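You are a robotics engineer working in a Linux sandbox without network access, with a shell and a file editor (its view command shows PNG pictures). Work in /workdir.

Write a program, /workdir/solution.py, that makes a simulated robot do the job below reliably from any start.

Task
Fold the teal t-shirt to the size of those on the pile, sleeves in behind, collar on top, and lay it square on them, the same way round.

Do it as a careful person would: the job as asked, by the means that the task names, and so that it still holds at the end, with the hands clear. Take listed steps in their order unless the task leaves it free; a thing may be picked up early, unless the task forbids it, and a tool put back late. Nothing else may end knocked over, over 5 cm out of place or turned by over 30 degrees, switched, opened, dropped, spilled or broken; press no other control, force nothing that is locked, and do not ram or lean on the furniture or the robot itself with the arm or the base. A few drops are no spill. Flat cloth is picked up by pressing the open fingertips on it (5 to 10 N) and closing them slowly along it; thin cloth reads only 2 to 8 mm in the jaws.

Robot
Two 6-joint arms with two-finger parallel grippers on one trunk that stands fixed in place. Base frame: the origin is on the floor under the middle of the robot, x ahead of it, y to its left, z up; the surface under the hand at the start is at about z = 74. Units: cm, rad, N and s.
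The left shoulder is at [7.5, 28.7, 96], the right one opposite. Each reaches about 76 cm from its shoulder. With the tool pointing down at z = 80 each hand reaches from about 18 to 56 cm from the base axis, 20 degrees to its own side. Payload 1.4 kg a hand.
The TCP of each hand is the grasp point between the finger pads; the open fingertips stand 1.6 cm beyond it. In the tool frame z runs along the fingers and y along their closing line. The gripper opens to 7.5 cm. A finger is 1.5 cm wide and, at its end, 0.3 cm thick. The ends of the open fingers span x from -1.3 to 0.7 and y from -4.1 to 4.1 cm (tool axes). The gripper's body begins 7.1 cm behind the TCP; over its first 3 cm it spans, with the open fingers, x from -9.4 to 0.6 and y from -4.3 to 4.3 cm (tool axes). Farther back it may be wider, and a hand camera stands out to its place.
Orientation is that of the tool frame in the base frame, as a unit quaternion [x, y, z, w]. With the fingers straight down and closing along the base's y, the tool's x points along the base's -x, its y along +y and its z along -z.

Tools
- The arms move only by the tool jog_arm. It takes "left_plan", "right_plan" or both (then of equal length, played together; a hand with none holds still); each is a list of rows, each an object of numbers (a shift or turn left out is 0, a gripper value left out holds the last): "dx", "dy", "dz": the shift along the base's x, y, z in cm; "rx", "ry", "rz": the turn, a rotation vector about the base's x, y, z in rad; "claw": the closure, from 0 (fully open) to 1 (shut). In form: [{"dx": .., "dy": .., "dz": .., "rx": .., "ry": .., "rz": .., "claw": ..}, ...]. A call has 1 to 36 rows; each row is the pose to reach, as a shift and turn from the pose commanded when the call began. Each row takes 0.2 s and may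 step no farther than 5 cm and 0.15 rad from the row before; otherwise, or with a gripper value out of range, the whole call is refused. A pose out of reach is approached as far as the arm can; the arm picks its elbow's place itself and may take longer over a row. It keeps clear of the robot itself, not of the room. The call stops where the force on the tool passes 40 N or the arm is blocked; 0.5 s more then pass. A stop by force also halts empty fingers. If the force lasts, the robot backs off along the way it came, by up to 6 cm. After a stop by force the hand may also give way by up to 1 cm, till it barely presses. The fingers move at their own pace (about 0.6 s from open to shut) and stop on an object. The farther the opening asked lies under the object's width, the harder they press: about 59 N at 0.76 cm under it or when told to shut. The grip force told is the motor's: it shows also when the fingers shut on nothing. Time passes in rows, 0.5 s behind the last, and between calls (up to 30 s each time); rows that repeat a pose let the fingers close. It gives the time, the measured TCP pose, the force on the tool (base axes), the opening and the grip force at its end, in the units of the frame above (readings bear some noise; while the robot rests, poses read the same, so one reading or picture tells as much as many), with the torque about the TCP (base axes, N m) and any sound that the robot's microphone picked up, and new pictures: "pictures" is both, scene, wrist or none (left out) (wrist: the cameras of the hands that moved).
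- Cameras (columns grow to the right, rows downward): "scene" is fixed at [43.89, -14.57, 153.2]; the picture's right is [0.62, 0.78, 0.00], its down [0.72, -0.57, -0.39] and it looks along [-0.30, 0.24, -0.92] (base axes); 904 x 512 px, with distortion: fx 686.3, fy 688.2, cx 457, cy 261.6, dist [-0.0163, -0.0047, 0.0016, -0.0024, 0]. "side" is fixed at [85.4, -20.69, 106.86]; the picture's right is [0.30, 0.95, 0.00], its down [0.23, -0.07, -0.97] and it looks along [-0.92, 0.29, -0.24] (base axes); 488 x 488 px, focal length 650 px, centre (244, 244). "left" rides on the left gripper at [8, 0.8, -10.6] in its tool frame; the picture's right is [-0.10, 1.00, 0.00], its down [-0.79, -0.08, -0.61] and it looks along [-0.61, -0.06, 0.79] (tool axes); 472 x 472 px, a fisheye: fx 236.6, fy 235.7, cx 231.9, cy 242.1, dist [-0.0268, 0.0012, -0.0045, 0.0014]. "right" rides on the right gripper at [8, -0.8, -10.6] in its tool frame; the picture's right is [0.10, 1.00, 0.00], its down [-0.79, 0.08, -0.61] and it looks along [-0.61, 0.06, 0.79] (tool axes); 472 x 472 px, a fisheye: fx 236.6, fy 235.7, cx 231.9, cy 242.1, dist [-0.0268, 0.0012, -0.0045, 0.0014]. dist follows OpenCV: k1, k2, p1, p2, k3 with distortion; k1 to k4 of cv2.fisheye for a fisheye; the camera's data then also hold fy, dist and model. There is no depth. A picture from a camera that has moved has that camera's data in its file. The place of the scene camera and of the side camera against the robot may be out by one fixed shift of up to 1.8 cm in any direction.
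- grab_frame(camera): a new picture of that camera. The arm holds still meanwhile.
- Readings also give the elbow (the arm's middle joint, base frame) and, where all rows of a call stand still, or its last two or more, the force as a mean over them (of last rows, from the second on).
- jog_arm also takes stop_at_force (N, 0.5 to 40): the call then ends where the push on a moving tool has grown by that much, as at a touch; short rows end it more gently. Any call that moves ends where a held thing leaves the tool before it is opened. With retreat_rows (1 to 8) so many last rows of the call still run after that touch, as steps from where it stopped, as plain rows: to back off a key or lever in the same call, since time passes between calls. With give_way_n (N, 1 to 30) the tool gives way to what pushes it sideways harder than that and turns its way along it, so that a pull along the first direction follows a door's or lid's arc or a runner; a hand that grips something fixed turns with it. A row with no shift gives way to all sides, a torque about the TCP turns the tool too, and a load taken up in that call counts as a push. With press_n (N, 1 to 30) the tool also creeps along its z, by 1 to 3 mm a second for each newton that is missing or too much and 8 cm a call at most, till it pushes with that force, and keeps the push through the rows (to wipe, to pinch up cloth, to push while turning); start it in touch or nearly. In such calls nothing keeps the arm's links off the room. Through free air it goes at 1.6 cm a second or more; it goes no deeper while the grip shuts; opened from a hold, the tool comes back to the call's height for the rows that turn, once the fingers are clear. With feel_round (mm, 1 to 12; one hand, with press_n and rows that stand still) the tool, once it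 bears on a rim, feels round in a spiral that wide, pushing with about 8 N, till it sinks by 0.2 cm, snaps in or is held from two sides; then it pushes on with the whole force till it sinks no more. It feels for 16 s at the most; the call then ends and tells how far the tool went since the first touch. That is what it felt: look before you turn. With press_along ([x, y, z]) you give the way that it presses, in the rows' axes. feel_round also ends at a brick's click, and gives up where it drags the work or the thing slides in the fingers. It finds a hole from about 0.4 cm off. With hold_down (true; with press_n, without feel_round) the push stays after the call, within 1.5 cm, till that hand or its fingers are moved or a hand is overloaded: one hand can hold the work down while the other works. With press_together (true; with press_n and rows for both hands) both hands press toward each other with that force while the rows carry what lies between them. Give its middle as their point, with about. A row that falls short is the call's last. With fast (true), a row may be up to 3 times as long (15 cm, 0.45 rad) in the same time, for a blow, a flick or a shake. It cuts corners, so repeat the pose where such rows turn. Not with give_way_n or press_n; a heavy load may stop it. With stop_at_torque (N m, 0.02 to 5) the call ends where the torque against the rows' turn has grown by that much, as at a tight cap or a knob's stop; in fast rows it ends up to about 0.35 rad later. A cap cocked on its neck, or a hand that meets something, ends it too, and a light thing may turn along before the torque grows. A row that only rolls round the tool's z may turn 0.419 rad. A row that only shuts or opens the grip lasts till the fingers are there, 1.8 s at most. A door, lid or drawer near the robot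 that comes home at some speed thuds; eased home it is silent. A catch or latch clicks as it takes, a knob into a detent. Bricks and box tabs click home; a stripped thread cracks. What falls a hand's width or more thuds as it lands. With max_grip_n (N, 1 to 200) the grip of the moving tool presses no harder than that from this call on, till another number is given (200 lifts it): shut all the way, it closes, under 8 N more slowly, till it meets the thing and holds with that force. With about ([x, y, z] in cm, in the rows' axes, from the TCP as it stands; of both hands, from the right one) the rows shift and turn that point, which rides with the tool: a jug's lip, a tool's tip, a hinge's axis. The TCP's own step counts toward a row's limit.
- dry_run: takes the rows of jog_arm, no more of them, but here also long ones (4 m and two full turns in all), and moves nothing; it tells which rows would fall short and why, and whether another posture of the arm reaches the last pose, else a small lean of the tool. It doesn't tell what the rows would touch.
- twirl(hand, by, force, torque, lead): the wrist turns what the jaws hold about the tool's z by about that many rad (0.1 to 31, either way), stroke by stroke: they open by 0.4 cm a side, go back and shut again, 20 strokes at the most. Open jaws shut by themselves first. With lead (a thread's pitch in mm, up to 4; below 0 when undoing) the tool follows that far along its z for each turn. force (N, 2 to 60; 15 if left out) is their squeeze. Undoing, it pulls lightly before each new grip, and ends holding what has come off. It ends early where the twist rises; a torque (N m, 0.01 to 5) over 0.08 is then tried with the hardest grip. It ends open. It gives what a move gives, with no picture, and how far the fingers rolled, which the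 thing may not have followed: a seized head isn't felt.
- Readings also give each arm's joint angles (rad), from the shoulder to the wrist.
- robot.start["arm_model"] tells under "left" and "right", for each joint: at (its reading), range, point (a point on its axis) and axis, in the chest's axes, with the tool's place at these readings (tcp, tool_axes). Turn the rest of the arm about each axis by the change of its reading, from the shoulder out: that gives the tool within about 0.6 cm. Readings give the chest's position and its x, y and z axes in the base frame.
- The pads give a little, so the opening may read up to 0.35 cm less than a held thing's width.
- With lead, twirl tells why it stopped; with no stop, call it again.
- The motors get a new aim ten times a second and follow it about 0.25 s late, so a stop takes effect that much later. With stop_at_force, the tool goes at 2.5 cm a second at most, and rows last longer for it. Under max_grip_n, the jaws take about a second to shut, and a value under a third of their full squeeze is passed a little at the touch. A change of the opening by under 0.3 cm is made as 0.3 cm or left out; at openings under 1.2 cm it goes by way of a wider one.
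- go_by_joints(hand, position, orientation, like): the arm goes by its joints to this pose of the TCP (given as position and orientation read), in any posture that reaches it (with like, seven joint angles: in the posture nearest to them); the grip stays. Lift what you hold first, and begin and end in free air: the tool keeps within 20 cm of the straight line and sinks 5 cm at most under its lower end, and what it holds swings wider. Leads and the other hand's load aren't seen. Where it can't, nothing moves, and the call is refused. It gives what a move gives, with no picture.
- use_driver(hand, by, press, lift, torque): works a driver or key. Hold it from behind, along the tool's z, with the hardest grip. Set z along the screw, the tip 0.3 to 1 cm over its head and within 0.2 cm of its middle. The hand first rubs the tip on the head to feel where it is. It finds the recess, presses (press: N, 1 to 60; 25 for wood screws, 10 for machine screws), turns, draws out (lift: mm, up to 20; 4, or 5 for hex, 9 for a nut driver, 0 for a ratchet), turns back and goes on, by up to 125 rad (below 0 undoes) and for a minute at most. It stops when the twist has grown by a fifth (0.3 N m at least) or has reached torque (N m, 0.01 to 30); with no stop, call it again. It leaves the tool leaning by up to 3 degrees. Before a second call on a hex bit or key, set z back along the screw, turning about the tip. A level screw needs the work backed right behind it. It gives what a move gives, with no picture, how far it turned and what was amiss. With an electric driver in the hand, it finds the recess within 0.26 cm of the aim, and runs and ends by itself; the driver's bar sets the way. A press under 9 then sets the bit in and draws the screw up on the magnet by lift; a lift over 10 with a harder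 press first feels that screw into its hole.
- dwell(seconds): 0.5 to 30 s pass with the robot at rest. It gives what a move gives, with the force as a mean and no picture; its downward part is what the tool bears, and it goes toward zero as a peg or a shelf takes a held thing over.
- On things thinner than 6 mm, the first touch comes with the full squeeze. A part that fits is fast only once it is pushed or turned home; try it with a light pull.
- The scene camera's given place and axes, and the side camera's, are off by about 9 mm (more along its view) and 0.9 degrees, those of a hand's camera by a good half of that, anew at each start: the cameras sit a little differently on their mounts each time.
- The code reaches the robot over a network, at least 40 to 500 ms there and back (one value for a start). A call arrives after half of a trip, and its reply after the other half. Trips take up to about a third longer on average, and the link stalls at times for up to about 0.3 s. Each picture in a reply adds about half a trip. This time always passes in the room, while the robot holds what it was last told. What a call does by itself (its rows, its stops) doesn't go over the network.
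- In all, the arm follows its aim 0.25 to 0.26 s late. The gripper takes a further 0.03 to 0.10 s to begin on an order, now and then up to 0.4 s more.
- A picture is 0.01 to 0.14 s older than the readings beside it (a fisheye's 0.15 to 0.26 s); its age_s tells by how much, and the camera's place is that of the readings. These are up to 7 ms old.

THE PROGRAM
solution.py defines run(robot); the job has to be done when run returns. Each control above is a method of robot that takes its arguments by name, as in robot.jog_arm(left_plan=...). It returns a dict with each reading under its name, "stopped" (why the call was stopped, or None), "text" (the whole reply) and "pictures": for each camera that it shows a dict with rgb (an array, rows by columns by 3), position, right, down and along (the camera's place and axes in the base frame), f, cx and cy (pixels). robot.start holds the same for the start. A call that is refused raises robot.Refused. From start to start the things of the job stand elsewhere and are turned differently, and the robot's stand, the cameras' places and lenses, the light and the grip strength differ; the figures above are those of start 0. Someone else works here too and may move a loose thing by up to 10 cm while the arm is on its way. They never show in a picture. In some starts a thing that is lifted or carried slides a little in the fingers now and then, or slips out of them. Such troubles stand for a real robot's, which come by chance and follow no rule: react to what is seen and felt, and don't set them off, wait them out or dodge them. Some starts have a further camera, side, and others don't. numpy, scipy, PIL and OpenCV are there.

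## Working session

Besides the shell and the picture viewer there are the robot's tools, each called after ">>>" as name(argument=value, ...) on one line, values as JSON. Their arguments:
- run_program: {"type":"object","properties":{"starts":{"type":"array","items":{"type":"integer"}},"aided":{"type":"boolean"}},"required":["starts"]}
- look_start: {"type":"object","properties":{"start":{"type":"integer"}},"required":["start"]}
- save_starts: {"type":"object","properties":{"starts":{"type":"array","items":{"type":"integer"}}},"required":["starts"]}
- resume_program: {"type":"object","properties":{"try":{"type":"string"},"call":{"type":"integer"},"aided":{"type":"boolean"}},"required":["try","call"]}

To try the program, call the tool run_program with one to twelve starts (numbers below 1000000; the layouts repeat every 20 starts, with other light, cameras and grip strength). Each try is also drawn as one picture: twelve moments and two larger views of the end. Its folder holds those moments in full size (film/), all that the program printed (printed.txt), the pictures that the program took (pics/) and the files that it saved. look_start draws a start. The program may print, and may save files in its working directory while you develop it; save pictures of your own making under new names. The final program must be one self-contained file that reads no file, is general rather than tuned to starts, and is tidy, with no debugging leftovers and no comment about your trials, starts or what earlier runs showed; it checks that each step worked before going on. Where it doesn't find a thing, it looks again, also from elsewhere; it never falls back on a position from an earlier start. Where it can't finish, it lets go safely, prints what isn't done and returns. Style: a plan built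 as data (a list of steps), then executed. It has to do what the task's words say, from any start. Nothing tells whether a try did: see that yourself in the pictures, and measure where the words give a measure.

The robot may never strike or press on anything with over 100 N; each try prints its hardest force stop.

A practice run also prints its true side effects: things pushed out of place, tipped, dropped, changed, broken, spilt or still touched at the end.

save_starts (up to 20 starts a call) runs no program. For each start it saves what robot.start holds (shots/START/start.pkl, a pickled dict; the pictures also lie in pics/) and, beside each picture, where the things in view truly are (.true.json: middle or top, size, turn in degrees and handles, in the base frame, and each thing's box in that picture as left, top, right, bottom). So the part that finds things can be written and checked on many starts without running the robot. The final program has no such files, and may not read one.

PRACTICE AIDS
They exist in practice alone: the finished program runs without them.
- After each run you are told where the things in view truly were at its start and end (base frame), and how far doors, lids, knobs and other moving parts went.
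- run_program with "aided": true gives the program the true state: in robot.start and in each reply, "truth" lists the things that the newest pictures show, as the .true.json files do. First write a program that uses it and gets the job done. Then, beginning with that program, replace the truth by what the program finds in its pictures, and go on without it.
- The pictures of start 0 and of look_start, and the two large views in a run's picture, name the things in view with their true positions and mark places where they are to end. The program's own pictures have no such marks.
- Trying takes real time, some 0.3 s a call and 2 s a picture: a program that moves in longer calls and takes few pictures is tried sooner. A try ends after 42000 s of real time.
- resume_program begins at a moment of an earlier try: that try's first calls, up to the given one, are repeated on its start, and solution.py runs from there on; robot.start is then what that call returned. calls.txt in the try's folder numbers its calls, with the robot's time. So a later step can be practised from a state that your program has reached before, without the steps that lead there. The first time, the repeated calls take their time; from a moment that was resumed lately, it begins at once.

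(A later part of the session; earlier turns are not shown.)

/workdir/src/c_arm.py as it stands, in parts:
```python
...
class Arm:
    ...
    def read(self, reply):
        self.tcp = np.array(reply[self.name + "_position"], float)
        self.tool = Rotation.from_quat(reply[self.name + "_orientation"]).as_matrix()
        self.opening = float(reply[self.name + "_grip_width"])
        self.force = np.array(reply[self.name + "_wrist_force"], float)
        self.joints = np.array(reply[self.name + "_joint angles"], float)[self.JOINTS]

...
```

```bash
cd /workdir; sed -n 310,600p src/e_job.py
```

```text
    def find_things(self):
        self.look_at_pile()
        self.look_at_shirt(TABLE + 1, SHIRT_VIEWS)
        self.room = free_depth(*self.seen, self.shirt)
        self.hands.view("left")

    def check_found(self):
        require(self.pile and self.shirt, "the shirt or the pile is not in sight")

    def lay_out(self):
        """Lift the shirt by its near shoulder and hem corner; lay it flat, with the near side folded in."""
        first, second = max(self.shirt.hull_sides(), key=lambda side: np.linalg.norm(side[1] - side[0]))
        on_fold = np.abs(Frame(first, bearing(second - first)).local(self.shirt.points)[:, 1]) < 0.8
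        fold = fit_line(self.shirt.points[on_fold], 90)
        local = fold.local(self.shirt.points)
        hem = corner(local[local[:, 0] > local[:, 0].max() - 8], 1, 1)
        require(np.ptp(local[:, 0]) > 36 and hem[1] < 21, "the shirt's near hem corner does not show")
        spots = [at(fold.point(*spot), TABLE + 0.2) for spot in (hem - [2.3, 0.6], (local[:, 0].min() + 1.3, 2.3))]
        _, paths = self.first_possible(lambda yaw, lean: {
            "left": [self.hands["left"].upright(spots[0], fold.angle - 185, 4.5)],
            "right": [self.hands["right"].upright(spots[1], fold.angle + yaw, 5.0, lean)]}, LIFTING_WAYS)

        near = np.clip(min(28, self.room[1] - 35), max(26.7, self.room[0] + 3.7), 32)
        pile_side = max(self.pile.point(s * self.size[0] / 2, -self.size[1] / 2)[1] for s in (-1, 1))
        shoulder = np.clip(pile_side + 5.5, -14, -10.5)
        note("place", near=near, shoulder=shoulder, room=self.room)
        for name, y, way in (("left", shoulder + 38.3, toward(0)), ("right", shoulder, 0.7 * toward(180))):
            grip = paths[name][0]
            paths[name] = brushed([grip, grip.moved(7 * UP, opening=0.0)] + [
                Goal(np.array([near + x, y, TABLE + z]), pointing(90 * SIDES[name], lean, 0), 0.0)
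                for x, z, lean in LAYING[name]], way)
        self.handle(paths, TABLE + 1, [(4, 4.5), (5, 3.5)])

    def check_laid_out(self):
        self.look_at_shirt(TABLE + 0.5, SHIRT_VIEWS)
        s, t = self.shirt_frame()[1].T
        note("laid", length=s.max(), width=t[s > 26].max(initial=0), sleeve=t[s < 24].max(), area=self.shirt.area)
        require(38 < s.max() < 48 and 22 < t[s > 26].max() < 32 and self.shirt.area > 950, "the shirt is not flat")

    def fold_far_side(self):
        """Fold in the far hem corner and the far sleeve, or the one of them that is still out."""
        frame, local = self.shirt_frame()
        hem = corner(local[local[:, 0] > local[:, 0].max() - 12], 1, 1) - [2.0, 0.6]
        cuff = corner(local[local[:, 0] < 24], -0.2, 1) + [1.0, -1.0]
        cuff[1] -= np.clip(frame.point(*cuff)[0] + 2.4 - self.room[1], 0, 6)    # not over what else lies there
        collar = corner(local[(local[:, 1] > 11) & (local[:, 1] < 19)], -1, 0)[1]
        note("flat", frame=frame, hem=hem, cuff=cuff, collar=collar)
        paths = {}
        for name, (s, t), fold, yaw, last in (("left", hem, HEM_FOLD, -180, -180),
                                              ("right", cuff, SLEEVE_FOLD + 0.6 * (collar - 14.3), -18, 0)):
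            span = max(t - 1.5 - fold, 3.5)
            if t > self.size[1] + 1.5:
                grip = self.hands[name].upright(at(frame.point(s, t), TABLE + 0.2), frame.angle + yaw, 4.5)
                end = Goal(at(frame.point(s, t - 2 * span - 0.2), TABLE + 2.2),
                           pointing(frame.angle + last, 25, frame.angle - 90), 0.0)
                paths[name] = brushed([grip] + arch(grip, end, 0.8 * span), toward(frame.angle + 90))
        require(paths, "there is no corner to fold the far side by")
        self.handle(paths, TABLE + 0.5, [(8, 3)])

    def check_strip(self):
        self.look_at_shirt(TABLE + 0.8, FOLDED_VIEWS)
        s, t = self.shirt_frame()[1].T
        note("strip", length=s.max(), widths=[t[np.abs(s - place) < 2].max(initial=0) for place in (7, 15, 23, 31, 39)])
        require(38 < s.max() < 48, "the shirt is rucked up")
        require(t.max() < self.size[1] + 3, "the far side sticks out")

    def fold_in_half(self):
        """Take both shoulders, draw the shirt to the middle of the table and fold the chest over onto the hem."""
        frame, local = self.shirt_frame()
        s, t = local.T
        require(s.max() > 38, "the shirt does not lie at its full length")
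        spots = {name: corner(local[s < 8], -0.6, side) + [0.6, -0.8 * side] for name, side in SIDES.items()}
        first = np.mean([spot[0] for spot in spots.values()])
        hem = np.median(s[(s > s.max() - 4) & (t > 2) & (t < 16)])
        drag = np.clip(frame.point(hem, 9)[1] - 8, 8, 22)
        land = hem - drag - first
        width = np.percentile(t[s > hem - 5], 90)
        self.hem = Frame(frame.point(hem - drag, width / 2), frame.angle), width
        note("half", width=width, frame=frame, spots=spots, hem=hem, drag=drag, land=land)
        stages = [(first - 0.5, 5, 0, 0), (first - drag + 6, 15, 0, 0)]
        stages += [(land - short, z, over, last) for short, z, over, last in OVER]

        def plan(outward, *hands):
            paths = {}
            for name, (yaw, lean) in zip(HANDS, hands):
                arm, (s, t), yaw = self.hands[name], spots[name], yaw + frame.angle - 90
                path = [arm.upright(at(frame.point(s, t), TABLE + 0.3), yaw, 3.6, lean)]
                for along, z, over, last in stages:
                    beyond, away, more = SHOULDERS_DOWN[name]
                    place = frame.point(along + (1 - 2 * over) * (s - first) + over * beyond,
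                                        t + (1 - last) * (outward + 0.5) + last * away)
                    path.append(crossed(arm, at(place, TABLE + z), yaw, more=last * more))
                paths[name] = brushed(path, toward(frame.angle), 3.0)
            return paths

        _, paths = self.first_possible(plan, HALVING_WAYS)
        self.handle(paths, TABLE + 0.8, [(2, 3), (3, 3), (2, 3)], self.follow_hem)

    def follow_hem(self):
        """Look how far the hem has drifted sideways while it was drawn along. Gives the shoulders' shift for that."""
        hem, width = self.hem
        shirt = find_shirt(*self.hands.view("left").from_above(TABLE + 0.5), self.room[1])
        s, t = hem.local(shirt.edge if shirt else np.zeros((0, 2))).T
        drifts = t[(s > -6.5) & (s < -2.5) & (np.abs(t + width / 2) < 3.5)] + width / 2
        drift = np.median(drifts) if len(drifts) > 7 else 0.0
        self.hem = Frame(hem.point(0, drift), hem.angle), width
        note("drift", drift=drift, count=len(drifts), end=s.max(initial=-99), hem=self.hem[0])
        return at(0.7 * drift * hem.axes()[1], 0)

    def check_halved(self):
        self.look_at_shirt(TABLE + 1.5, FOLDED_VIEWS)
        _, length, width = self.shirt.box(90)
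        note("halved", length=length, width=width)
        require(17 < length < 28 and width < 26 and len(self.shirt.print) > 40, "the chest does not lie on the hem")

    def smooth_collar(self):
        """Where the collar has stayed folded back, stroke it forward."""
        frame, short = self.collar_end()
        if len(short) > 1:
            t = np.clip(short.mean(), -3.5, 3.5)
            path = [self.hands["right"].upright(at(frame.point(s, t), TABLE + z), frame.angle - 10, 7.0, 35)
                    for s, z in ((0, 11), (0.5, 4.5), (2, 3), (9, 3), (15, 2.7), (18, 3), (18.5, 12))]
            for leg in (path[:3], path[3:4], path[4:]):
                self.hands.move({"right": leg}, step=2.5)
            self.check_halved()

    def check_collar(self):
        require(len(self.collar_end()[1]) <= 1, "the collar is folded back")

    def unhandiness(self, pile):
        """By how many cm a pile with this frame lies too far, too near or too close to the shirt to lay it there."""
        length, width = self.size
        nearest = min(pile.point(s * length / 2, t * width / 2)[0] for s in (-1, 1) for t in (-1, 1))
        front, back = (np.linalg.norm(pile.point(s, 2 - width / 2) - self.hands["left"].points[0, :2])
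                       for s in (length / 2 - 2, -length / 2))
        gap = (-pile.local(self.shirt.points[::4])[:, 1]).min() - width / 2
        return np.maximum([front - 64, back - 59, max(26, self.room[0] + 1) - nearest, 2 - gap], 0) @ [1, 0.5, 0.7, 2]

    def bring_pile_near(self):
        """The left hand cannot reach across to most places of the pile: slide the pile toward it."""
        self.slide_pile(self.unhandiness)

    def check_pile_near(self):
        require(self.unhandiness(self.pile) < 9, "the pile is out of the left hand's reach")

    def holds(self, box, length):
        """For each hand, the place in the halved shirt's frame at which to pinch all its layers, and the opening."""
        local, (hem, hem_width), spots, openings = box.local(self.shirt.points), self.hem, {}, {}
        hem_end = 17.2 - 0.35 * (max(length, 21) - 23) - length / 2     # a longer chest leaves less for the hem
        for name, side in SIDES.items():
            from_end, from_side, most, spare, _ = HOLD[name]
            s = hem_end - from_end
            edge = np.median(local[(np.abs(local[:, 0] - s + 1) < 1.5) & (side * local[:, 1] > 5), 1])
            beyond_hem = side * hem.local(box.point(s, edge))[1] - hem_width / 2
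            inside = np.clip(from_side + beyond_hem, from_side - 0.3, most)
            spots[name], openings[name] = np.array([s, edge - side * inside]), min(2 * inside + spare, OPEN)
        return spots, openings

    def carry_over(self):
        """Pinch all layers below both shoulders, lift the folded shirt and draw it onto the pile."""
        box, length, _ = self.shirt.box(90)
        spots, openings = self.holds(box, length)
        s = np.mean([spot[0] for spot in spots.values()])
        hang, start = s + length / 2, Frame(box.point(s, 0), box.angle)
        onward, aside, twist = AIM_OFF @ [1, self.pile.angle]
        place = Frame(self.pile.point(hang - max(length, 21) / 2 + onward, aside), self.pile.angle + twist)
        note("carry", place=place, hang=hang, openings=openings, box=box, length=length, width=_, spots=spots, pile=self.pile)

        def stages(sooner):
            """The hands' middle, their height, the share of the turn to the pile's way, how far the shirt hangs."""
            drawn = min(DRAWN, place.origin[0] - hang - NEAREST_HUNG) - sooner
            lifted, hung, down = start.point(-0.6 * hang, 0), place.point(-hang - drawn, 0), place.point(-1, 0)
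            return [(start.point(-0.5, 0), TABLE + 6, 0, 0), (start.point(-0.3 * hang, 0), TABLE + 0.75 * hang, 0, 0.3),
                    (lifted, TABLE + hang + 3, 0.1, 0.6),
                    *((lifted + part * (hung - lifted), PILE_TOP + hang + 3.2, turn, 1)
                      for part, turn in ((0.3, 0.45), (0.65, 0.85), (1, 1))),
                    *((down + part * (hung - down), PILE_TOP + high * hang, 1, hangs) for part, high, hangs in LANDING),
                    (place.origin, PILE_TOP + 2.6, 1, 0)]

        def plan(inward, sooner, heading, least, share, *hands):
            paths, pitch = {}, np.interp(place.origin[0], *RIGHT_LEAN)
            for (name, side), (yaw, lean) in zip(SIDES.items(), hands):
                arm, (ahead, t) = self.hands[name], spots[name] - [s, -inward * (name == "left")]
                grip = arm.upright(at(start.point(ahead, t), TABLE + 0.6), start.angle + yaw, openings[name], lean)
                roll = turn_matrix(np.radians(HOLD[name][-1]) * side * at(start.axes()[0], 0))
                path = [grip._replace(tool=roll @ grip.tool)]
                for middle, z, turn, hangs in stages(sooner):
                    frame = Frame(middle, start.angle + turn * (place.angle - start.angle))
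                    tip = at(frame.point(ahead * (1 - hangs), t - side * GATHERED), z + ahead * hangs)
                    if turn < 1:
                        goal = crossed(arm, tip, frame.angle + yaw, turn ** 2)
                    elif name == "left":
                        goal = arm.leaning(tip, frame.angle + yaw, least + (38 - least) * hangs, 70,
                                           frame.angle + heading + min(-75 - heading, 0) * hangs)
                    else:
                        goal = arm.leaning(tip, frame.angle + yaw, pitch * (1 - (1 - share) * hangs), 70, frame.angle)
                    path.append(goal._replace(force=at(side * TENSION * frame.axes()[1], 0)))
                paths[name] = path + [goal.moved(at(np.array([on, side * out]) @ place.axes(), z), opening=3.5)
                                      for on, out, z in SLIP_OUT]
            return paths

        _, paths = self.first_possible(plan, CARRY_WAYS)
        self.handle(paths, TABLE + 1.5, [(3, 3)] * 4)

    def check_on_pile(self):
        """The shirt hides the pile: keep in mind how the pile lies under it, and measure it against that."""
        self.look_at_shirt(PILE_TOP + 1.3, [above(self.pile)] + PILE_VIEWS)
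        box, length, width = self.shirt.box(self.pile.angle)
        if np.linalg.norm(box.origin - self.pile.origin) > 15:
            self.check_halved()
            self.look_at_pile()
            raise Trouble("the shirt still lies on the table")
        self.beneath = Frame(box.local(self.pile.origin), self.pile.angle - box.angle)
        due = self.size + BULGE
        low, high = np.percentile(self.pile.local(self.shirt.points), [3, 97], axis=0)
        bare = (yellowness(self.seen[0]) > 1) & ~self.shirt.mask & (np.abs(box.local(MAP_XY)) < 20).all(-1)
        note("placed", beneath=self.beneath, overhang=np.array([-low, high]) - due / 2, size=[length, width] - due, fill=self.shirt.area / length / width, bare=cv2.erode(np.uint8(bare), np.ones((17, 17))).sum())
        for holds, fault in ((np.abs([-low, high] - due / 2).max() < TOLERANCE, "its edges are off the pile's"),
                             (np.abs([length, width] - due).max() < TOLERANCE, "it has not the pile's size"),
                             (self.shirt.area > 0.9 * length * width, "it is not square"),
                             (not cv2.erode(np.uint8(bare), np.ones((21, 21))).any(), "it does not cover the pile"),
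                             (len(self.shirt.print) > 40, "its chest is not on top")):
            require(holds, fault, PastMending)

    def displacement(self, pile):
        """By how many cm a pile with this frame is out of its place, 10 degrees counting as 1."""
        return np.linalg.norm(pile.origin - self.home.origin) + abs(pile.angle - self.home.angle) / 10

    def put_pile_back(self):
        if self.home:
            self.slide_pile(self.displacement)

    def check_pile_back(self):
        self.home and note("back", off=self.pile.local(self.home.origin), turn=self.home.angle - self.pile.angle)
        require(not self.home or np.linalg.norm(self.pile.origin - self.home.origin) < 4.5
                and abs(self.pile.angle - self.home.angle) < 25, "the pile is not back in its place")


# ------------------------------------------------------------------ the plan

class Step(NamedTuple):
    what: str
    do: Callable
    check: Callable
    anyway: bool = False    # done also after an earlier step has failed


PLAN = [
    Step("find the shirt and the pile", Job.find_things, Job.check_found),
    Step("lay the shirt out, its near side folded in", Job.lay_out, Job.check_laid_out),
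    Step("fold the far side in", Job.fold_far_side, Job.check_strip),
    Step("fold the shirt in half", Job.fold_in_half, Job.check_halved),
    Step("smooth the collar", Job.smooth_collar, Job.check_collar),
    Step("slide the pile into reach of both hands", Job.bring_pile_near, Job.check_pile_near),
    Step("lay the shirt square on the pile", Job.carry_over, Job.check_on_pile),
    Step("slide the pile back to its place", Job.put_pile_back, Job.check_pile_back, anyway=True),
]


def fault_in(action, job):
    """Do it. If it goes wrong, free the hands and give the reason."""
    try:
        action(job)
    except (Trouble, ValueError, IndexError, cv2.error) as trouble:
        note("trouble", text=traceback.format_exc()[-700:])
        job.clear_hands()
        return trouble if isinstance(trouble, Trouble) else Trouble("the shirt's outline cannot be made out")
    return None


def attempt(step, job):
    """Do the step till its check passes, three times at most. Gives what is then still amiss, or None."""
    for _ in range(3):
        mishap = fault_in(step.do, job)
        if mishap:
            print(f"While trying to {step.what}: {mishap}.")
        fault = fault_in(step.check, job)
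        if not fault or isinstance(fault, PastMending):
            break
    return fault


def run(robot):
    job, undone = Job(robot), []
    for step in PLAN:
        fault = attempt(step, job) if step.anyway or not undone else "an earlier step failed"
        if fault:
            undone.append(f"Not done: {step.what} ({fault}).")
    print("\n".join(undone) or "The shirt lies folded on the pile.")
```

```bash
cd /workdir; for f in a_head b_view c_arm d_shape e_job; do diff old/src040/$f.py src/$f.py; done; cat dev/harness.py; cat dev/probe3.py
```

```text
26a27,28
> # Taking the shirt up by its near shoulder, the best way first: yaw and lean. The others keep the wrist off the body.
> LIFTING_WAYS = [(2, 0), (-13, -10), (-26, -20)]
32c34
< HEM_FOLD, SLEEVE_FOLD = 19.6, 19.1      # how far from the near edge the hem and the sleeve are folded over
---
> HEM_FOLD, SLEEVE_FOLD = 19.1, 18.7      # how far from the near edge the hem and the sleeve are folded over
41,42c43,44
< # Pushing the pile: height of the fingertips, and the leans to try.
< PUSH_HEIGHT, PUSH_LEANS = 0.9, [(4,), (15,)]
---
> # Pushing the pile: height of the fingertips; ways to try: their lean, how far beside it they come down.
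> PUSH_HEIGHT, PUSH_WAYS = 0.9, [(4, 3.0), (15, 3.0), (4, 2.0)]
177c179
<         """The paths of the first choice that the arms can follow."""
---
>         """The first choice whose paths the arms can follow, and these paths."""
187c189
<                 return paths
---
>                 return choice, paths
261,262c263,264
<     def push_pile(self, end):
<         """Push the pile's side with the flat of the right hand's fingers, till its frame is there."""
---
>     def push(self, end, lean, room):
>         """The path on which the flat of the right hand's fingers pushes the pile's side, till its frame is there."""
268c270
<         def goal(lean, part, gap, z):
---
>         def goal(part, gap, z):
278c280
<         stages = [(0, 3, 10), (0, 3, 1.9), (0, 1.5, 1.4)]
---
>         stages = [(0, 3 * room - 6, 10), (0, room, 1.9), (0, room / 2, 1.4)]
280,287c282,283
<         stages += [(1, 2.5, 1.8), (1, 3, 11)]
<         path = self.first_possible(lambda lean: {"right": [goal(lean, *stage) for stage in stages]},
<                                    PUSH_LEANS, pinching=False)["right"]
<         self.home = self.home or start
<         note("push", start=start, end=end, s=s, openings=[goal.opening for goal in path])
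<         self.hands.move({"right": path[:2]}, step=4)
<         self.hands.move({"right": path[2:]}, step=1.5)
<         self.pile = end
---
>         stages += [(1, room - 0.5, 1.8), (1, room, 11)]
>         return {"right": [goal(*stage) for stage in stages]}
291,292c287,288
<         for _ in range(3):
<             self.look_at_pile()
---
>         self.look_at_pile()
>         for _ in range(4):
298,300c294,297
<             end = min(ends, key=lambda end: end[0] + 8 * misfit(end[1]))[1]
<             note("handy", now=self.pile, bad=misfit(self.pile), end=end, then=misfit(end))
<             if misfit(self.pile) < misfit(end) + 1.5:
---
>             ends = [end for _, end in sorted(ends, key=lambda end: end[0] + 8 * misfit(end[1]))]
>             due = misfit(self.pile) - 1.5
>             note("handy", now=self.pile, bad=misfit(self.pile), end=ends[0], then=misfit(ends[0]))
>             if misfit(ends[0]) > due:
302,303c299,306
<             self.push_pile(end)
<         self.look_at_pile()
---
>             choices = [(end, *way) for end in ends[::8] if misfit(end) <= due for way in PUSH_WAYS]
>             (end, *_), paths = self.first_possible(self.push, choices, pinching=False)
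>             self.home = self.home or self.pile
>             note("push", start=self.pile, end=end, openings=[goal.opening for goal in paths["right"]])
>             self.hands.move({"right": paths["right"][:2]}, step=4)
>             self.hands.move({"right": paths["right"][2:]}, step=1.5)
>             self.pile = end
>             self.look_at_pile()
324,325c327,330
<         grips = {"left": (hem - [2.3, 0.6], fold.angle - 185, 4.5),
<                  "right": ((local[:, 0].min() + 1.3, 2.3), fold.angle + 2, 5.0)}
---
>         spots = [at(fold.point(*spot), TABLE + 0.2) for spot in (hem - [2.3, 0.6], (local[:, 0].min() + 1.3, 2.3))]
>         _, paths = self.first_possible(lambda yaw, lean: {
>             "left": [self.hands["left"].upright(spots[0], fold.angle - 185, 4.5)],
>             "right": [self.hands["right"].upright(spots[1], fold.angle + yaw, 5.0, lean)]}, LIFTING_WAYS)
331d335
<         paths = {}
333,334c337
<             spot, yaw, opening = grips[name]
<             grip = self.hands[name].upright(at(fold.point(*spot), TABLE + 0.2), yaw, opening)
---
>             grip = paths[name][0]
402c405,406
<         self.handle(self.first_possible(plan, HALVING_WAYS), TABLE + 0.8, [(2, 3), (3, 3), (2, 3)], self.follow_hem)
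---
>         _, paths = self.first_possible(plan, HALVING_WAYS)
>         self.handle(paths, TABLE + 0.8, [(2, 3), (3, 3), (2, 3)], self.follow_hem)
449c453
<         require(self.unhandiness(self.pile) < 6, "the pile is out of the left hand's reach")
---
>         require(self.unhandiness(self.pile) < 9, "the pile is out of the left hand's reach")
507c511,512
<         self.handle(self.first_possible(plan, CARRY_WAYS), TABLE + 1.5, [(3, 3)] * 4)
---
>         _, paths = self.first_possible(plan, CARRY_WAYS)
>         self.handle(paths, TABLE + 1.5, [(3, 3)] * 4)

# ---- development harness
import os, pickle, time, traceback, sys
LOG = []
def _short(v):
    if isinstance(v, np.ndarray): return np.round(v, 2).tolist()
    if isinstance(v, (float, np.floating)): return round(float(v), 2)
    if isinstance(v, Goal): return _short(v.tip)
    if isinstance(v, dict): return {k: _short(x) for k, x in v.items()}
    if isinstance(v, (tuple, list)): return [_short(x) for x in v]
    return v
def _plain(v):
    if isinstance(v, dict): return {k: _plain(x) for k, x in v.items()}
    if isinstance(v, (tuple, list)): return [_plain(x) for x in v]
    return v
def _stack():
    f, names = sys._getframe(), []
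    while f:
        if f.f_code.co_filename == _stack.__code__.co_filename and f.f_code.co_name[0] not in '_<' and f.f_code.co_name not in ('run', 'note', 'call', 'attempt', 'fault_in'): names.append(f.f_code.co_name)
        f = f.f_back
    return '/'.join(names[::-1])
def note(tag, **data):
    LOG.append(dict(kind='note', tag=tag, where=_stack(), **_plain(data)))
    open('log.txt', 'a').write(f"  # {tag} {_short(data)}\n")
class Recorder:
    def __init__(s, robot): s.r, s.start, s.Refused, s.t0, s.n, s.truth = robot, robot.start, robot.Refused, time.time(), 0, None
    def __getattr__(s, name):
        def call(**kw):
            where = _stack()
            if name == 'jog_arm' and any(w in where for w in V.get('film', ())) and 'survey' not in where and 'pinch' not in where and 'aim_at' not in where: kw = dict(kw, pictures='both')
            rep = getattr(s.r, name)(**kw); s.n += 1; s.truth = rep.get('truth', s.truth)
            LOG.append(dict(kind=name, n=s.n, where=where, args=kw, reply=rep))
            o = f"{s.n} {name} {where} t={rep.get('time_s')} real={time.time()-s.t0:.0f} stop={rep.get('stopped')}"
            if name == 'jog_arm':
                for h in HANDS:
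                    if h + '_plan' in kw: o += f" | {h[0]} n={len(kw[h+'_plan'])} p={rep[h+'_position']} F={rep[h+'_wrist_force']} w={rep[h+'_grip_width']} g={rep[h+'_grasp_force']}"
            open('log.txt', 'a').write(o + '\n')
            return rep
        return call
_move, _view, _run = Hands.move, Arm.view, run
def _move2(self, paths, *a, **k):
    _move(self, paths, *a, **k)
    note('miss', **{h: self[h].truly(self[h].joints)[0] - self[h].goal.tip for h in paths})
def _view2(self, picture, strict=False):
    v = _view(self, picture, strict)
    if v is None: return v
    LOG.append(dict(kind='view', where=_stack(), name=self.name, errors=self.errors.copy(), data={k: x for k, x in v.__dict__.items() if k not in ('edges', 'lengths')}))
    return v
Hands.move, Arm.view = _move2, _view2
def run(robot):
    number = int(os.getcwd().split('start')[-1].split('_')[0])
    V.update(variant(number))
    globals().update({k: v for k, v in V.items() if k.isupper()})
    note('variant', **V)
    try:
        _run(Recorder(robot))
    except Exception:
        print(traceback.format_exc().splitlines()[-1][-150:]); open('log.txt', 'a').write(traceback.format_exc())
    finally:
        pickle.dump(LOG, open('log.pkl', 'wb'))

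def run(robot):
    job = Job(robot); H = job.hands; out = open('probe.txt', 'w')
    station = Goal(np.array([28.0, -10, 101]), pointing(0, 10), OPEN)
    H.move({"left": [LEFT_PARKED], "right": [station]}, step=4.5, wait=1)
    H.view("right")
    globals()['note'] = lambda *a, **k: None
    for now, opening in ((7.5, 5.0), (5.0, 5.0), (3.0, 3.0), (7.5, 7.5)):
        H.move({"right": [station._replace(opening=now)]}, wait=3)
        for y in (-22, -31):
          row = []
          for yaw, lean in ((100, 0), (85, 0), (70, 0), (70, -10), (55, 0), (55, -10), (40, 0), (40, -10), (85, 10), (-95, 0)):
            low, high = 17, 27
            for _ in range(5):
                x = (low + high) / 2
                g = Goal(at((x, y), 74.2), pointing(yaw, lean), opening)
                if H.can_do({"right": [g.moved(6 * UP), g._replace(force=-PRESS * UP), g]}): high = x
                else: low = x
            row.append('%d/%d:%.1f' % (yaw, lean, high))
          out.write(f"{now} {opening} y={y} " + ' '.join(row) + "\n"); out.flush()
```

```bash
cd /workdir; cat dev/fin.py; cat dev/ql.py; cat dev/end.py; ls runs
```

```text
exec(open('dev/load.py').read())
# fin.py RUN < rows "start  shirt_x shirt_y  neck_x neck_y  pile_x pile_y yaw": the last picture of unaided tries, measured
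A=np.array([[0.10,1,0],[-0.79,0.08,-0.61],[-0.61,0.06,0.79]]); A=Rotation.from_matrix(A).as_matrix()
ims=[]; S=((1,-1),(1,1),(-1,1),(-1,-1))
print('start   length width fill rough turn | middle s,t | neck s,t | edges back,front,left,right')
for row in sys.stdin.read().strip().splitlines():
    n,mx,my,nx,ny,px,py,yaw=map(float,row.split()); d=f'runs/{sys.argv[1]}_start{int(n)}'
    f=sorted(glob.glob(d+'/pics/*_right.png'))[-1]; p=json.load(open(f[:-4]+'.json')); p['rgb']=cv2.imread(f)[...,::-1].copy()
    axes=np.array([p[k] for k in('right','down','along')]); tool=axes.T@A; tcp=np.array(p['position'])-tool@[8,-0.8,-10.6]
    v=View(p,tcp,tool,7.5); m=v.mount(); m=np.array([8,-0.8,-10.6]) if m is None else m
    v.put_right(np.zeros(3),v.tilt(v.tilt(np.zeros(3),3.5)[0],0.5)[0],m); F=Frame(np.array([px,py]),yaw+90)
    o=find_shirt(*v.from_above(79.5),99)
    v.place=v.place+at(np.array([mx,my])+0.25*toward(F.angle)-o.centre,0)       # the true middle fixes the camera's place
    col,seen=v.from_above(79.5); o=find_shirt(col,seen,99); box,l,w=o.box(F.angle); loc=box.local(MAP_XY)
    inner=(cv2.erode(np.uint8(teal(col,seen)&o.mask),np.ones((9,9)))>0)&(loc[...,0]<l/2-6.5)&(loc[...,0]>-l/2+2.5)
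    g=np.log(col[...,1].astype(np.float32)+col[...,2]+5); W=inner.astype(np.float32); bl=lambda s: cv2.GaussianBlur(g*W,(0,0),s)/(cv2.GaussianBlur(W,(0,0),s)+1e-6)
    lo,hi=np.percentile(F.local(o.points),[2,98],axis=0)
    print(int(n),' %5.1f %5.1f %5.2f %4.1f %4.0f |'%(l,w,o.area/l/w,100*(bl(1.6)-bl(9))[inner].std(),box.angle-F.angle),F.local(np.array([mx,my])),F.local(np.array([nx,ny]))-[11.45,0],np.array([-lo[0]-11.45,hi[0]-11.45,-lo[1]-9.45,hi[1]-9.45]))
    c=np.round(F.origin); B=[c[0]-17,c[0]+17,c[1]-17,c[1]+17,9]; im=ortho(v,79.5,B)
    line(im,B,[F.point(a*11.45,b*9.45) for a,b in S]); dot(im,B,(nx,ny),(0,0,255),2); cv2.putText(im,str(int(n)),(30,18),0,0.6,(255,0,0),2); ims.append(im)
sheet(ims,4,'view/g.jpg')
exec(open('dev/load.py').read())
# ql.py RUNS: quality measures on the pile and on the table
def shade(e,z,ang):
    col,seen=mkview(e).from_above(z); o=find_shirt(col,seen,99)
    if o is None: return [np.nan]*5
    m=teal(col,seen)&o.mask; box,l,w=o.box(ang); loc=box.local(MAP_XY)
    inner=(cv2.erode(np.uint8(m),np.ones((9,9)))>0)&(loc[...,0]<l/2-6.5)&(loc[...,0]>-l/2+2.5)
    g=np.log(col[...,1].astype(np.float32)+col[...,2]+5); W=inner.astype(np.float32)
    bl=lambda s: cv2.GaussianBlur(g*W,(0,0),s)/(cv2.GaussianBlur(W,(0,0),s)+1e-6)
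    r=(bl(1.6)-bl(9))[inner]; s,t=box.local(o.points).T
    ws=[np.ptp(t[np.abs(s-p)<0.5]) for p in np.arange(-l/2+3,l/2-3.5,1)]
    return [100*r.std(),o.area/(l*w),l,w,max(ws)-min(ws)]
def row(d):
    L=load(d); I=[i for i,e in enumerate(L) if e['kind']=='view' and 'check_on_pile' in e['where']]; K=[i for i,e in enumerate(L) if e.get('tag')=='carry']
    if not I or not K: return None
    J=[i for i,e in enumerate(L[:K[0]]) if e['kind']=='view' and ('check_halved' in e['where'])]
    trs=[x['reply'].get('truth') for x in L[:I[0]] if 'reply' in x]; t=next(thing(tr) for tr in trs[::-1] if thing(tr)); y=next(thing(tr,'yellow t') for tr in trs[::-1] if thing(tr,'yellow t'))
    F=Frame(np.array(y['centre'][:2]),y['yaw']+90); c=F.local(np.array(t['corners'])[:,:2]); S=((1,-1),(1,1),(-1,1),(-1,-1))
    e=np.array([corner(c,a,b) for a,b in S])-np.array(S)*[11.45,9.45]; nk=F.local(np.array(t['neck'][:2]))-[11.45,0]
    v=next(x for x in L if x.get('tag')=='variant'); C=L[K[0]]
    q=dict(zip(('rough','fill','l','w','waist'),shade(L[I[0]],80.2,F.angle))); q['rough0']=shade(L[J[-1]],76,90)[0]
    q.update(h=t['top_z']-78.2,worst=np.abs(e).max(),nks=nk[0],nkt=nk[1],ms=e[:,0].mean(),mt=e[:,1].mean(),shear=np.degrees((e[2:,1].mean()-e[:2,1].mean())/20.5),turn=np.degrees((e[1:3,0].mean()-e[[0,3],0].mean())/19),len=22.9+e[:2,0].mean()-e[2:,0].mean(),wf=18.9+e[1,1]-e[0,1],LR=(e[0,0]-e[3,0])-(e[1,0]-e[2,0]))
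    x={k:v[k] for k in v if k.isupper() and k!='SQUARE_OVER'}; x.update(ang=F.angle,px=F.origin[0],len0=C['length'])
    return int(d.split('start')[-1]),q,x
if __name__=='__main__':
    R=[r for run in sys.argv[1:] for d in sorted(glob.glob(f'runs/{run}_*'),key=lambda d:int(d.split('start')[-1])) if os.path.exists(d+'/log.pkl') and (r:=row(d))]
    print('     ',' '.join('%5s'%k[:5] for k in R[0][1]),'|',' '.join('%5s'%k[:5] for k in R[-1][2]))
    for n,q,x in R[-12:]: print(n,'',' '.join('%5.1f'%v if k!='fill' else '%5.2f'%v for k,v in q.items()),'|',' '.join('%5.1f'%v for v in x.values()))
    Q=np.array([list(q.values()) for _,q,_ in R]); print('mean ',' '.join('%5.1f'%v for v in np.nanmean(Q,0))); print('sd   ',' '.join('%5.1f'%v for v in np.nanstd(Q,0)))
    for k in R[-1][2]:
        ok=[i for i,r in enumerate(R) if k in r[2]]; X=np.array([R[i][2][k] for i in ok])
        if X.std()>0: print('%-5s'%k[:5],' '.join('%5.1f'%c if abs(c:=np.corrcoef(X,Q[ok,j])[0,1])>0.35 else '     ' for j in range(Q.shape[1])))
exec(open('dev/load.py').read())
# end.py RUN: the last look at the shirt on the pile, and how it has moved on the pile since it was laid
ims=[]; S=((1,-1),(1,1),(-1,1),(-1,-1))
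def state(L,i):
    trs=[x['reply'].get('truth') for x in L[:i] if 'reply' in x]; t=next(thing(tr) for tr in trs[::-1] if thing(tr)); y=next(thing(tr,'yellow t') for tr in trs[::-1] if thing(tr,'yellow t'))
    F=Frame(np.array(y['centre'][:2]),y['yaw']+90); c=F.local(np.array(t['corners'])[:,:2]); return F,t,np.array([corner(c,a,b) for a,b in S])
for d in sorted(glob.glob(f'runs/{sys.argv[1]}_*')):
    L=load(d); I=[i for i,e in enumerate(L) if e['kind']=='view']; P=[i for i in I if 'check_on_pile' in L[i]['where']]
    if not P: continue
    F0,_,c0=state(L,P[0]); F,t,c=state(L,I[-1]); o=np.round(F.origin); B=[o[0]-17,o[0]+17,o[1]-17,o[1]+17,9]; im=ortho(mkview(L[I[-1]]),79.4,B)
    line(im,B,[F.point(a*11.45,b*9.45) for a,b in S]); cv2.putText(im,d[-4:],(30,18),0,0.6,(255,0,0),2); ims.append(im)
    print(d[-4:],'moved',' '.join('%4.1f,%4.1f'%tuple(p) for p in c-c0),'top',t['top_z'],'open',t['lies_open'])
sheet(ims,4,'view/g.jpg')
003_start18
004_start16
004_start18
005_start118
005_start138
005_start158
005_start178
005_start18
005_start198
005_start218
005_start238
005_start38
005_start58
005_start78
005_start98
006_start0
006_start1
006_start2
006_start3
006_start4
006_start5
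006_start6
006_start7
007_start244
007_start260
007_start281
007_start303
007_start326
007_start348
007_start369
007_start390
007_start411
007_start433
007_start455
007_start477
008_start0
008_start1
008_start2
008_start3
009_start480
009_start501
009_start522
009_start543
009_start565
009_start587
009_start609
009_start632
009_start654
009_start676
009_start698
009_start719
010_start0
010_start1
011_start724
011_start746
011_start768
011_start790
011_start811
011_start833
011_start855
011_start877
011_start883
011_start905
011_start927
011_start958
012_start1003
012_start1029
012_start1047
012_start1072
012_start1091
012_start1114
012_start1126
012_start1156
012_start1179
012_start1181
012_start964
012_start982
013_start1203
013_start1239
013_start1251
013_start1268
013_start1286
013_start1300
013_start1333
013_start1352
013_start1377
013_start1381
013_start1402
013_start1430
014_start1440
014_start1460
014_start1480
014_start1500
014_start1520
014_start1540
014_start1560
014_start1580
014_start1600
014_start1620
014_start1640
014_start1660
015_start1684
015_start1718
015_start1735
015_start1740
015_start1772
015_start1782
015_start1814
015_start1831
015_start1847
015_start1863
015_start1889
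015_start1916
016_start1920
016_start1940
016_start1960
017_start1980
017_start2000
018_start2164
018_start2189
018_start2216
018_start2232
018_start2258
018_start2275
018_start2282
018_start2314
018_start2325
018_start2359
018_start2363
018_start2393
019_start2404
019_start2429
019_start2456
019_start2472
019_start2498
019_start2515
019_start2522
019_start2554
019_start2565
019_start2599
019_start2600
019_start2633
020_start2644
020_start2664
020_start2684
021_start2700
021_start2701
021_start2702
021_start2703
021_start2704
021_start2705
021_start2706
021_start2707
022_start2884
022_start2909
022_start2932
022_start2955
022_start2962
022_start2996
022_start3018
022_start3020
022_start3053
022_start3079
022_start3090
022_start3107
023_start3124
023_start3149
023_start3172
023_start3195
023_start3202
023_start3236
023_start3258
023_start3260
023_start3293
023_start3319
023_start3330
023_start3347
024_start3364
024_start3389
024_start3412
024_start3435
024_start3442
024_start3476
024_start3498
024_start3500
024_start3533
024_start3559
024_start3570
024_start3587
025_start3601
025_start3623
025_start3645
025_start3666
025_start3688
025_start3711
025_start3734
025_start3757
025_start3776
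025_start3787
025_start3812
025_start3820
026_start3843
026_start3868
026_start3891
026_start3917
026_start3920
026_start3946
026_start3961
026_start3987
026_start4009
026_start4039
026_start4053
026_start4070
027_start4082
027_start4104
027_start4125
027_start4152
027_start4174
027_start4195
027_start4216
027_start4238
027_start4243
027_start4271
027_start4287
027_start4300
028_start4320
028_start4343
028_start4366
028_start4389
029_start4403
029_start4432
029_start4445
029_start4467
029_start4480
029_start4509
029_start4526
029_start4553
029_start4562
029_start4598
029_start4611
029_start4635
030_start4647
030_start4663
030_start4692
030_start4705
030_start4720
030_start4741
030_start4764
030_start4788
030_start4810
030_start4834
030_start4856
030_start4877
031_start4882
031_start4906
031_start4929
031_start4951
031_start4973
031_start4995
031_start5018
031_start5039
031_start5043
031_start5067
031_start5092
031_start5101
032_start5127
032_start5147
032_start5163
032_start5181
032_start5200
032_start5224
032_start5245
032_start5268
032_start5290
032_start5314
032_start5336
032_start5357
033_start5367
033_start5387
033_start5408
033_start5436
033_start5446
033_start5461
033_start5485
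033_start5517
033_start5522
033_start5549
033_start5572
033_start5599
034_start5607
034_start5627
034_start5643
034_start5660
034_start5682
034_start5704
034_start5729
034_start5750
034_start5771
034_start5793
034_start5814
034_start5838
035_start6000
035_start6021
035_start6042
035_start6064
035_start6085
035_start6106
035_start6128
035_start6149
035_start6170
035_start6192
035_start6215
035_start6237
036_start6243
036_start6267
036_start6291
036_start6313
036_start6334
036_start6356
036_start6378
036_start6399
036_start6401
036_start6422
036_start6448
036_start6472
037_start6480
037_start6504
037_start6525
037_start6546
037_start6569
037_start6590
037_start6615
037_start6637
037_start6651
037_start6674
037_start6696
037_start6719
038_start6721
038_start6742
038_start6763
038_start6787
038_start6808
038_start6832
038_start6853
038_start6878
038_start6896
038_start6919
038_start6934
038_start6951
039_start6960
039_start6984
039_start7005
039_start7026
039_start7049
039_start7070
039_start7095
039_start7117
039_start7136
039_start7158
039_start7179
039_start7187
040.txt
040_start100001
040_start100022
040_start100043
040_start100067
040_start100088
040_start100111
040_start100132
040_start100153
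040_start100174
040_start100196
040_start100218
040_start100239
041_start7212
041_start7235
041_start7252
041_start7279
041_start7290
041_start7308
041_start7323
041_start7347
041_start7371
041_start7396
041_start7409
041_start7437
042_start7452
043_start7472
```

```bash
cd /workdir; for d in runs/041_*; do echo $d $(cat $d/printed.txt | head -3 | cut -c1-150); done; grep -h "# slip" runs/039_*/log.txt | head -0; python - <<'E'
import glob,re,ast
rows={}
for d in sorted(glob.glob('runs/03[5-9]_*')+glob.glob('runs/041_*')):
    n=int(d.split('start')[-1])
    try: t=open(d+'/log.txt').read()
    except: continue
    m=re.search(r"# slip \{'name': 'right'.*?'goal': (\[.*?\])",t)
    if m: rows.setdefault(n%20,[]).append(ast.literal_eval(m.group(1))[:2])
for k in sorted(rows): print(k,rows[k])
E
```

```text
runs/041_start7212 While trying to lay the shirt out, its near side folded in: the shirt is not where it was seen. While trying to lay the shirt out, its near side folded in: the shirt is not where it was seen. While trying to lay the shirt out, its near side folded in: the shirt is not where it was seen.
runs/041_start7235 The shirt lies folded on the pile.
runs/041_start7252 While trying to lay the shirt out, its near side folded in: the shirt is not where it was seen. While trying to lay the shirt out, its near side folded in: the shirt is not where it was seen. While trying to lay the shirt out, its near side folded in: the shirt is not where it was seen.
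runs/041_start7279 While trying to lay the shirt out, its near side folded in: the shirt is not where it was seen. While trying to lay the shirt out, its near side folded in: the shirt is not where it was seen. While trying to lay the shirt out, its near side folded in: the shirt is not where it was seen.
runs/041_start7290 The shirt lies folded on the pile.
runs/041_start7308 The shirt lies folded on the pile.
runs/041_start7323 The shirt lies folded on the pile.
runs/041_start7347 The shirt lies folded on the pile.
runs/041_start7371 The shirt lies folded on the pile.
runs/041_start7396 The shirt lies folded on the pile.
runs/041_start7409 The shirt lies folded on the pile.
runs/041_start7437 The shirt lies folded on the pile.
0 [[36.85, -18.34], [36.93, -18.12], [36.8, -18.35]]
1 [[32.49, -19.41], [33.13, -19.59], [32.49, -19.6]]
2 [[42.41, -22.27], [42.68, -22.27], [42.36, -22.03]]
3 [[40.94, -18.65], [40.6, -17.96], [41.35, -18.92]]
4 [[31.82, -21.45], [31.88, -21.43], [31.9, -21.43]]
5 [[27.73, -8.76], [27.66, -9.14], [27.62, -8.95]]
6 [[26.25, -29.31], [26.18, -29.21], [26.6, -29.45]]
7 [[25.61, -22.72], [25.67, -22.72], [25.44, -22.72], [25.45, -22.72]]
8 [[35.74, -28.45], [35.46, -27.95], [35.6, -28.2], [35.65, -27.94]]
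9 [[39.09, -13.88], [39.19, -13.84], [39.11, -13.85], [38.75, -13.82]]
10 [[27.55, -20.46], [27.26, -20.21], [27.12, -20.21], [27.42, -20.22]]
11 [[33.36, -32.49], [33.25, -32.82], [33.47, -32.98], [33.33, -32.53]]
12 [[22.73, -21.88], [22.57, -21.84], [23.11, -21.97], [22.41, -21.84], [22.79, -22.2]]
13 [[37.67, -22.4], [37.79, -22.48]]
14 [[27.05, -18.49], [27.02, -18.74], [26.89, -18.24]]
15 [[27.85, -16.44], [27.74, -16.37], [27.75, -16.07], [27.74, -16.42]]
16 [[24.67, -16.71], [24.13, -16.46], [24.38, -16.69], [23.77, -16.93], [24.76, -16.71]]
17 [[35.64, -29.85], [35.38, -29.8], [35.45, -29.59], [35.82, -29.51]]
18 [[43.16, -17.62], [43.07, -17.07], [43.05, -17.82]]
19 [[26.61, -13.34], [26.65, -13.45], [26.5, -13.42], [26.71, -13.22], [26.59, -13.64]]
```

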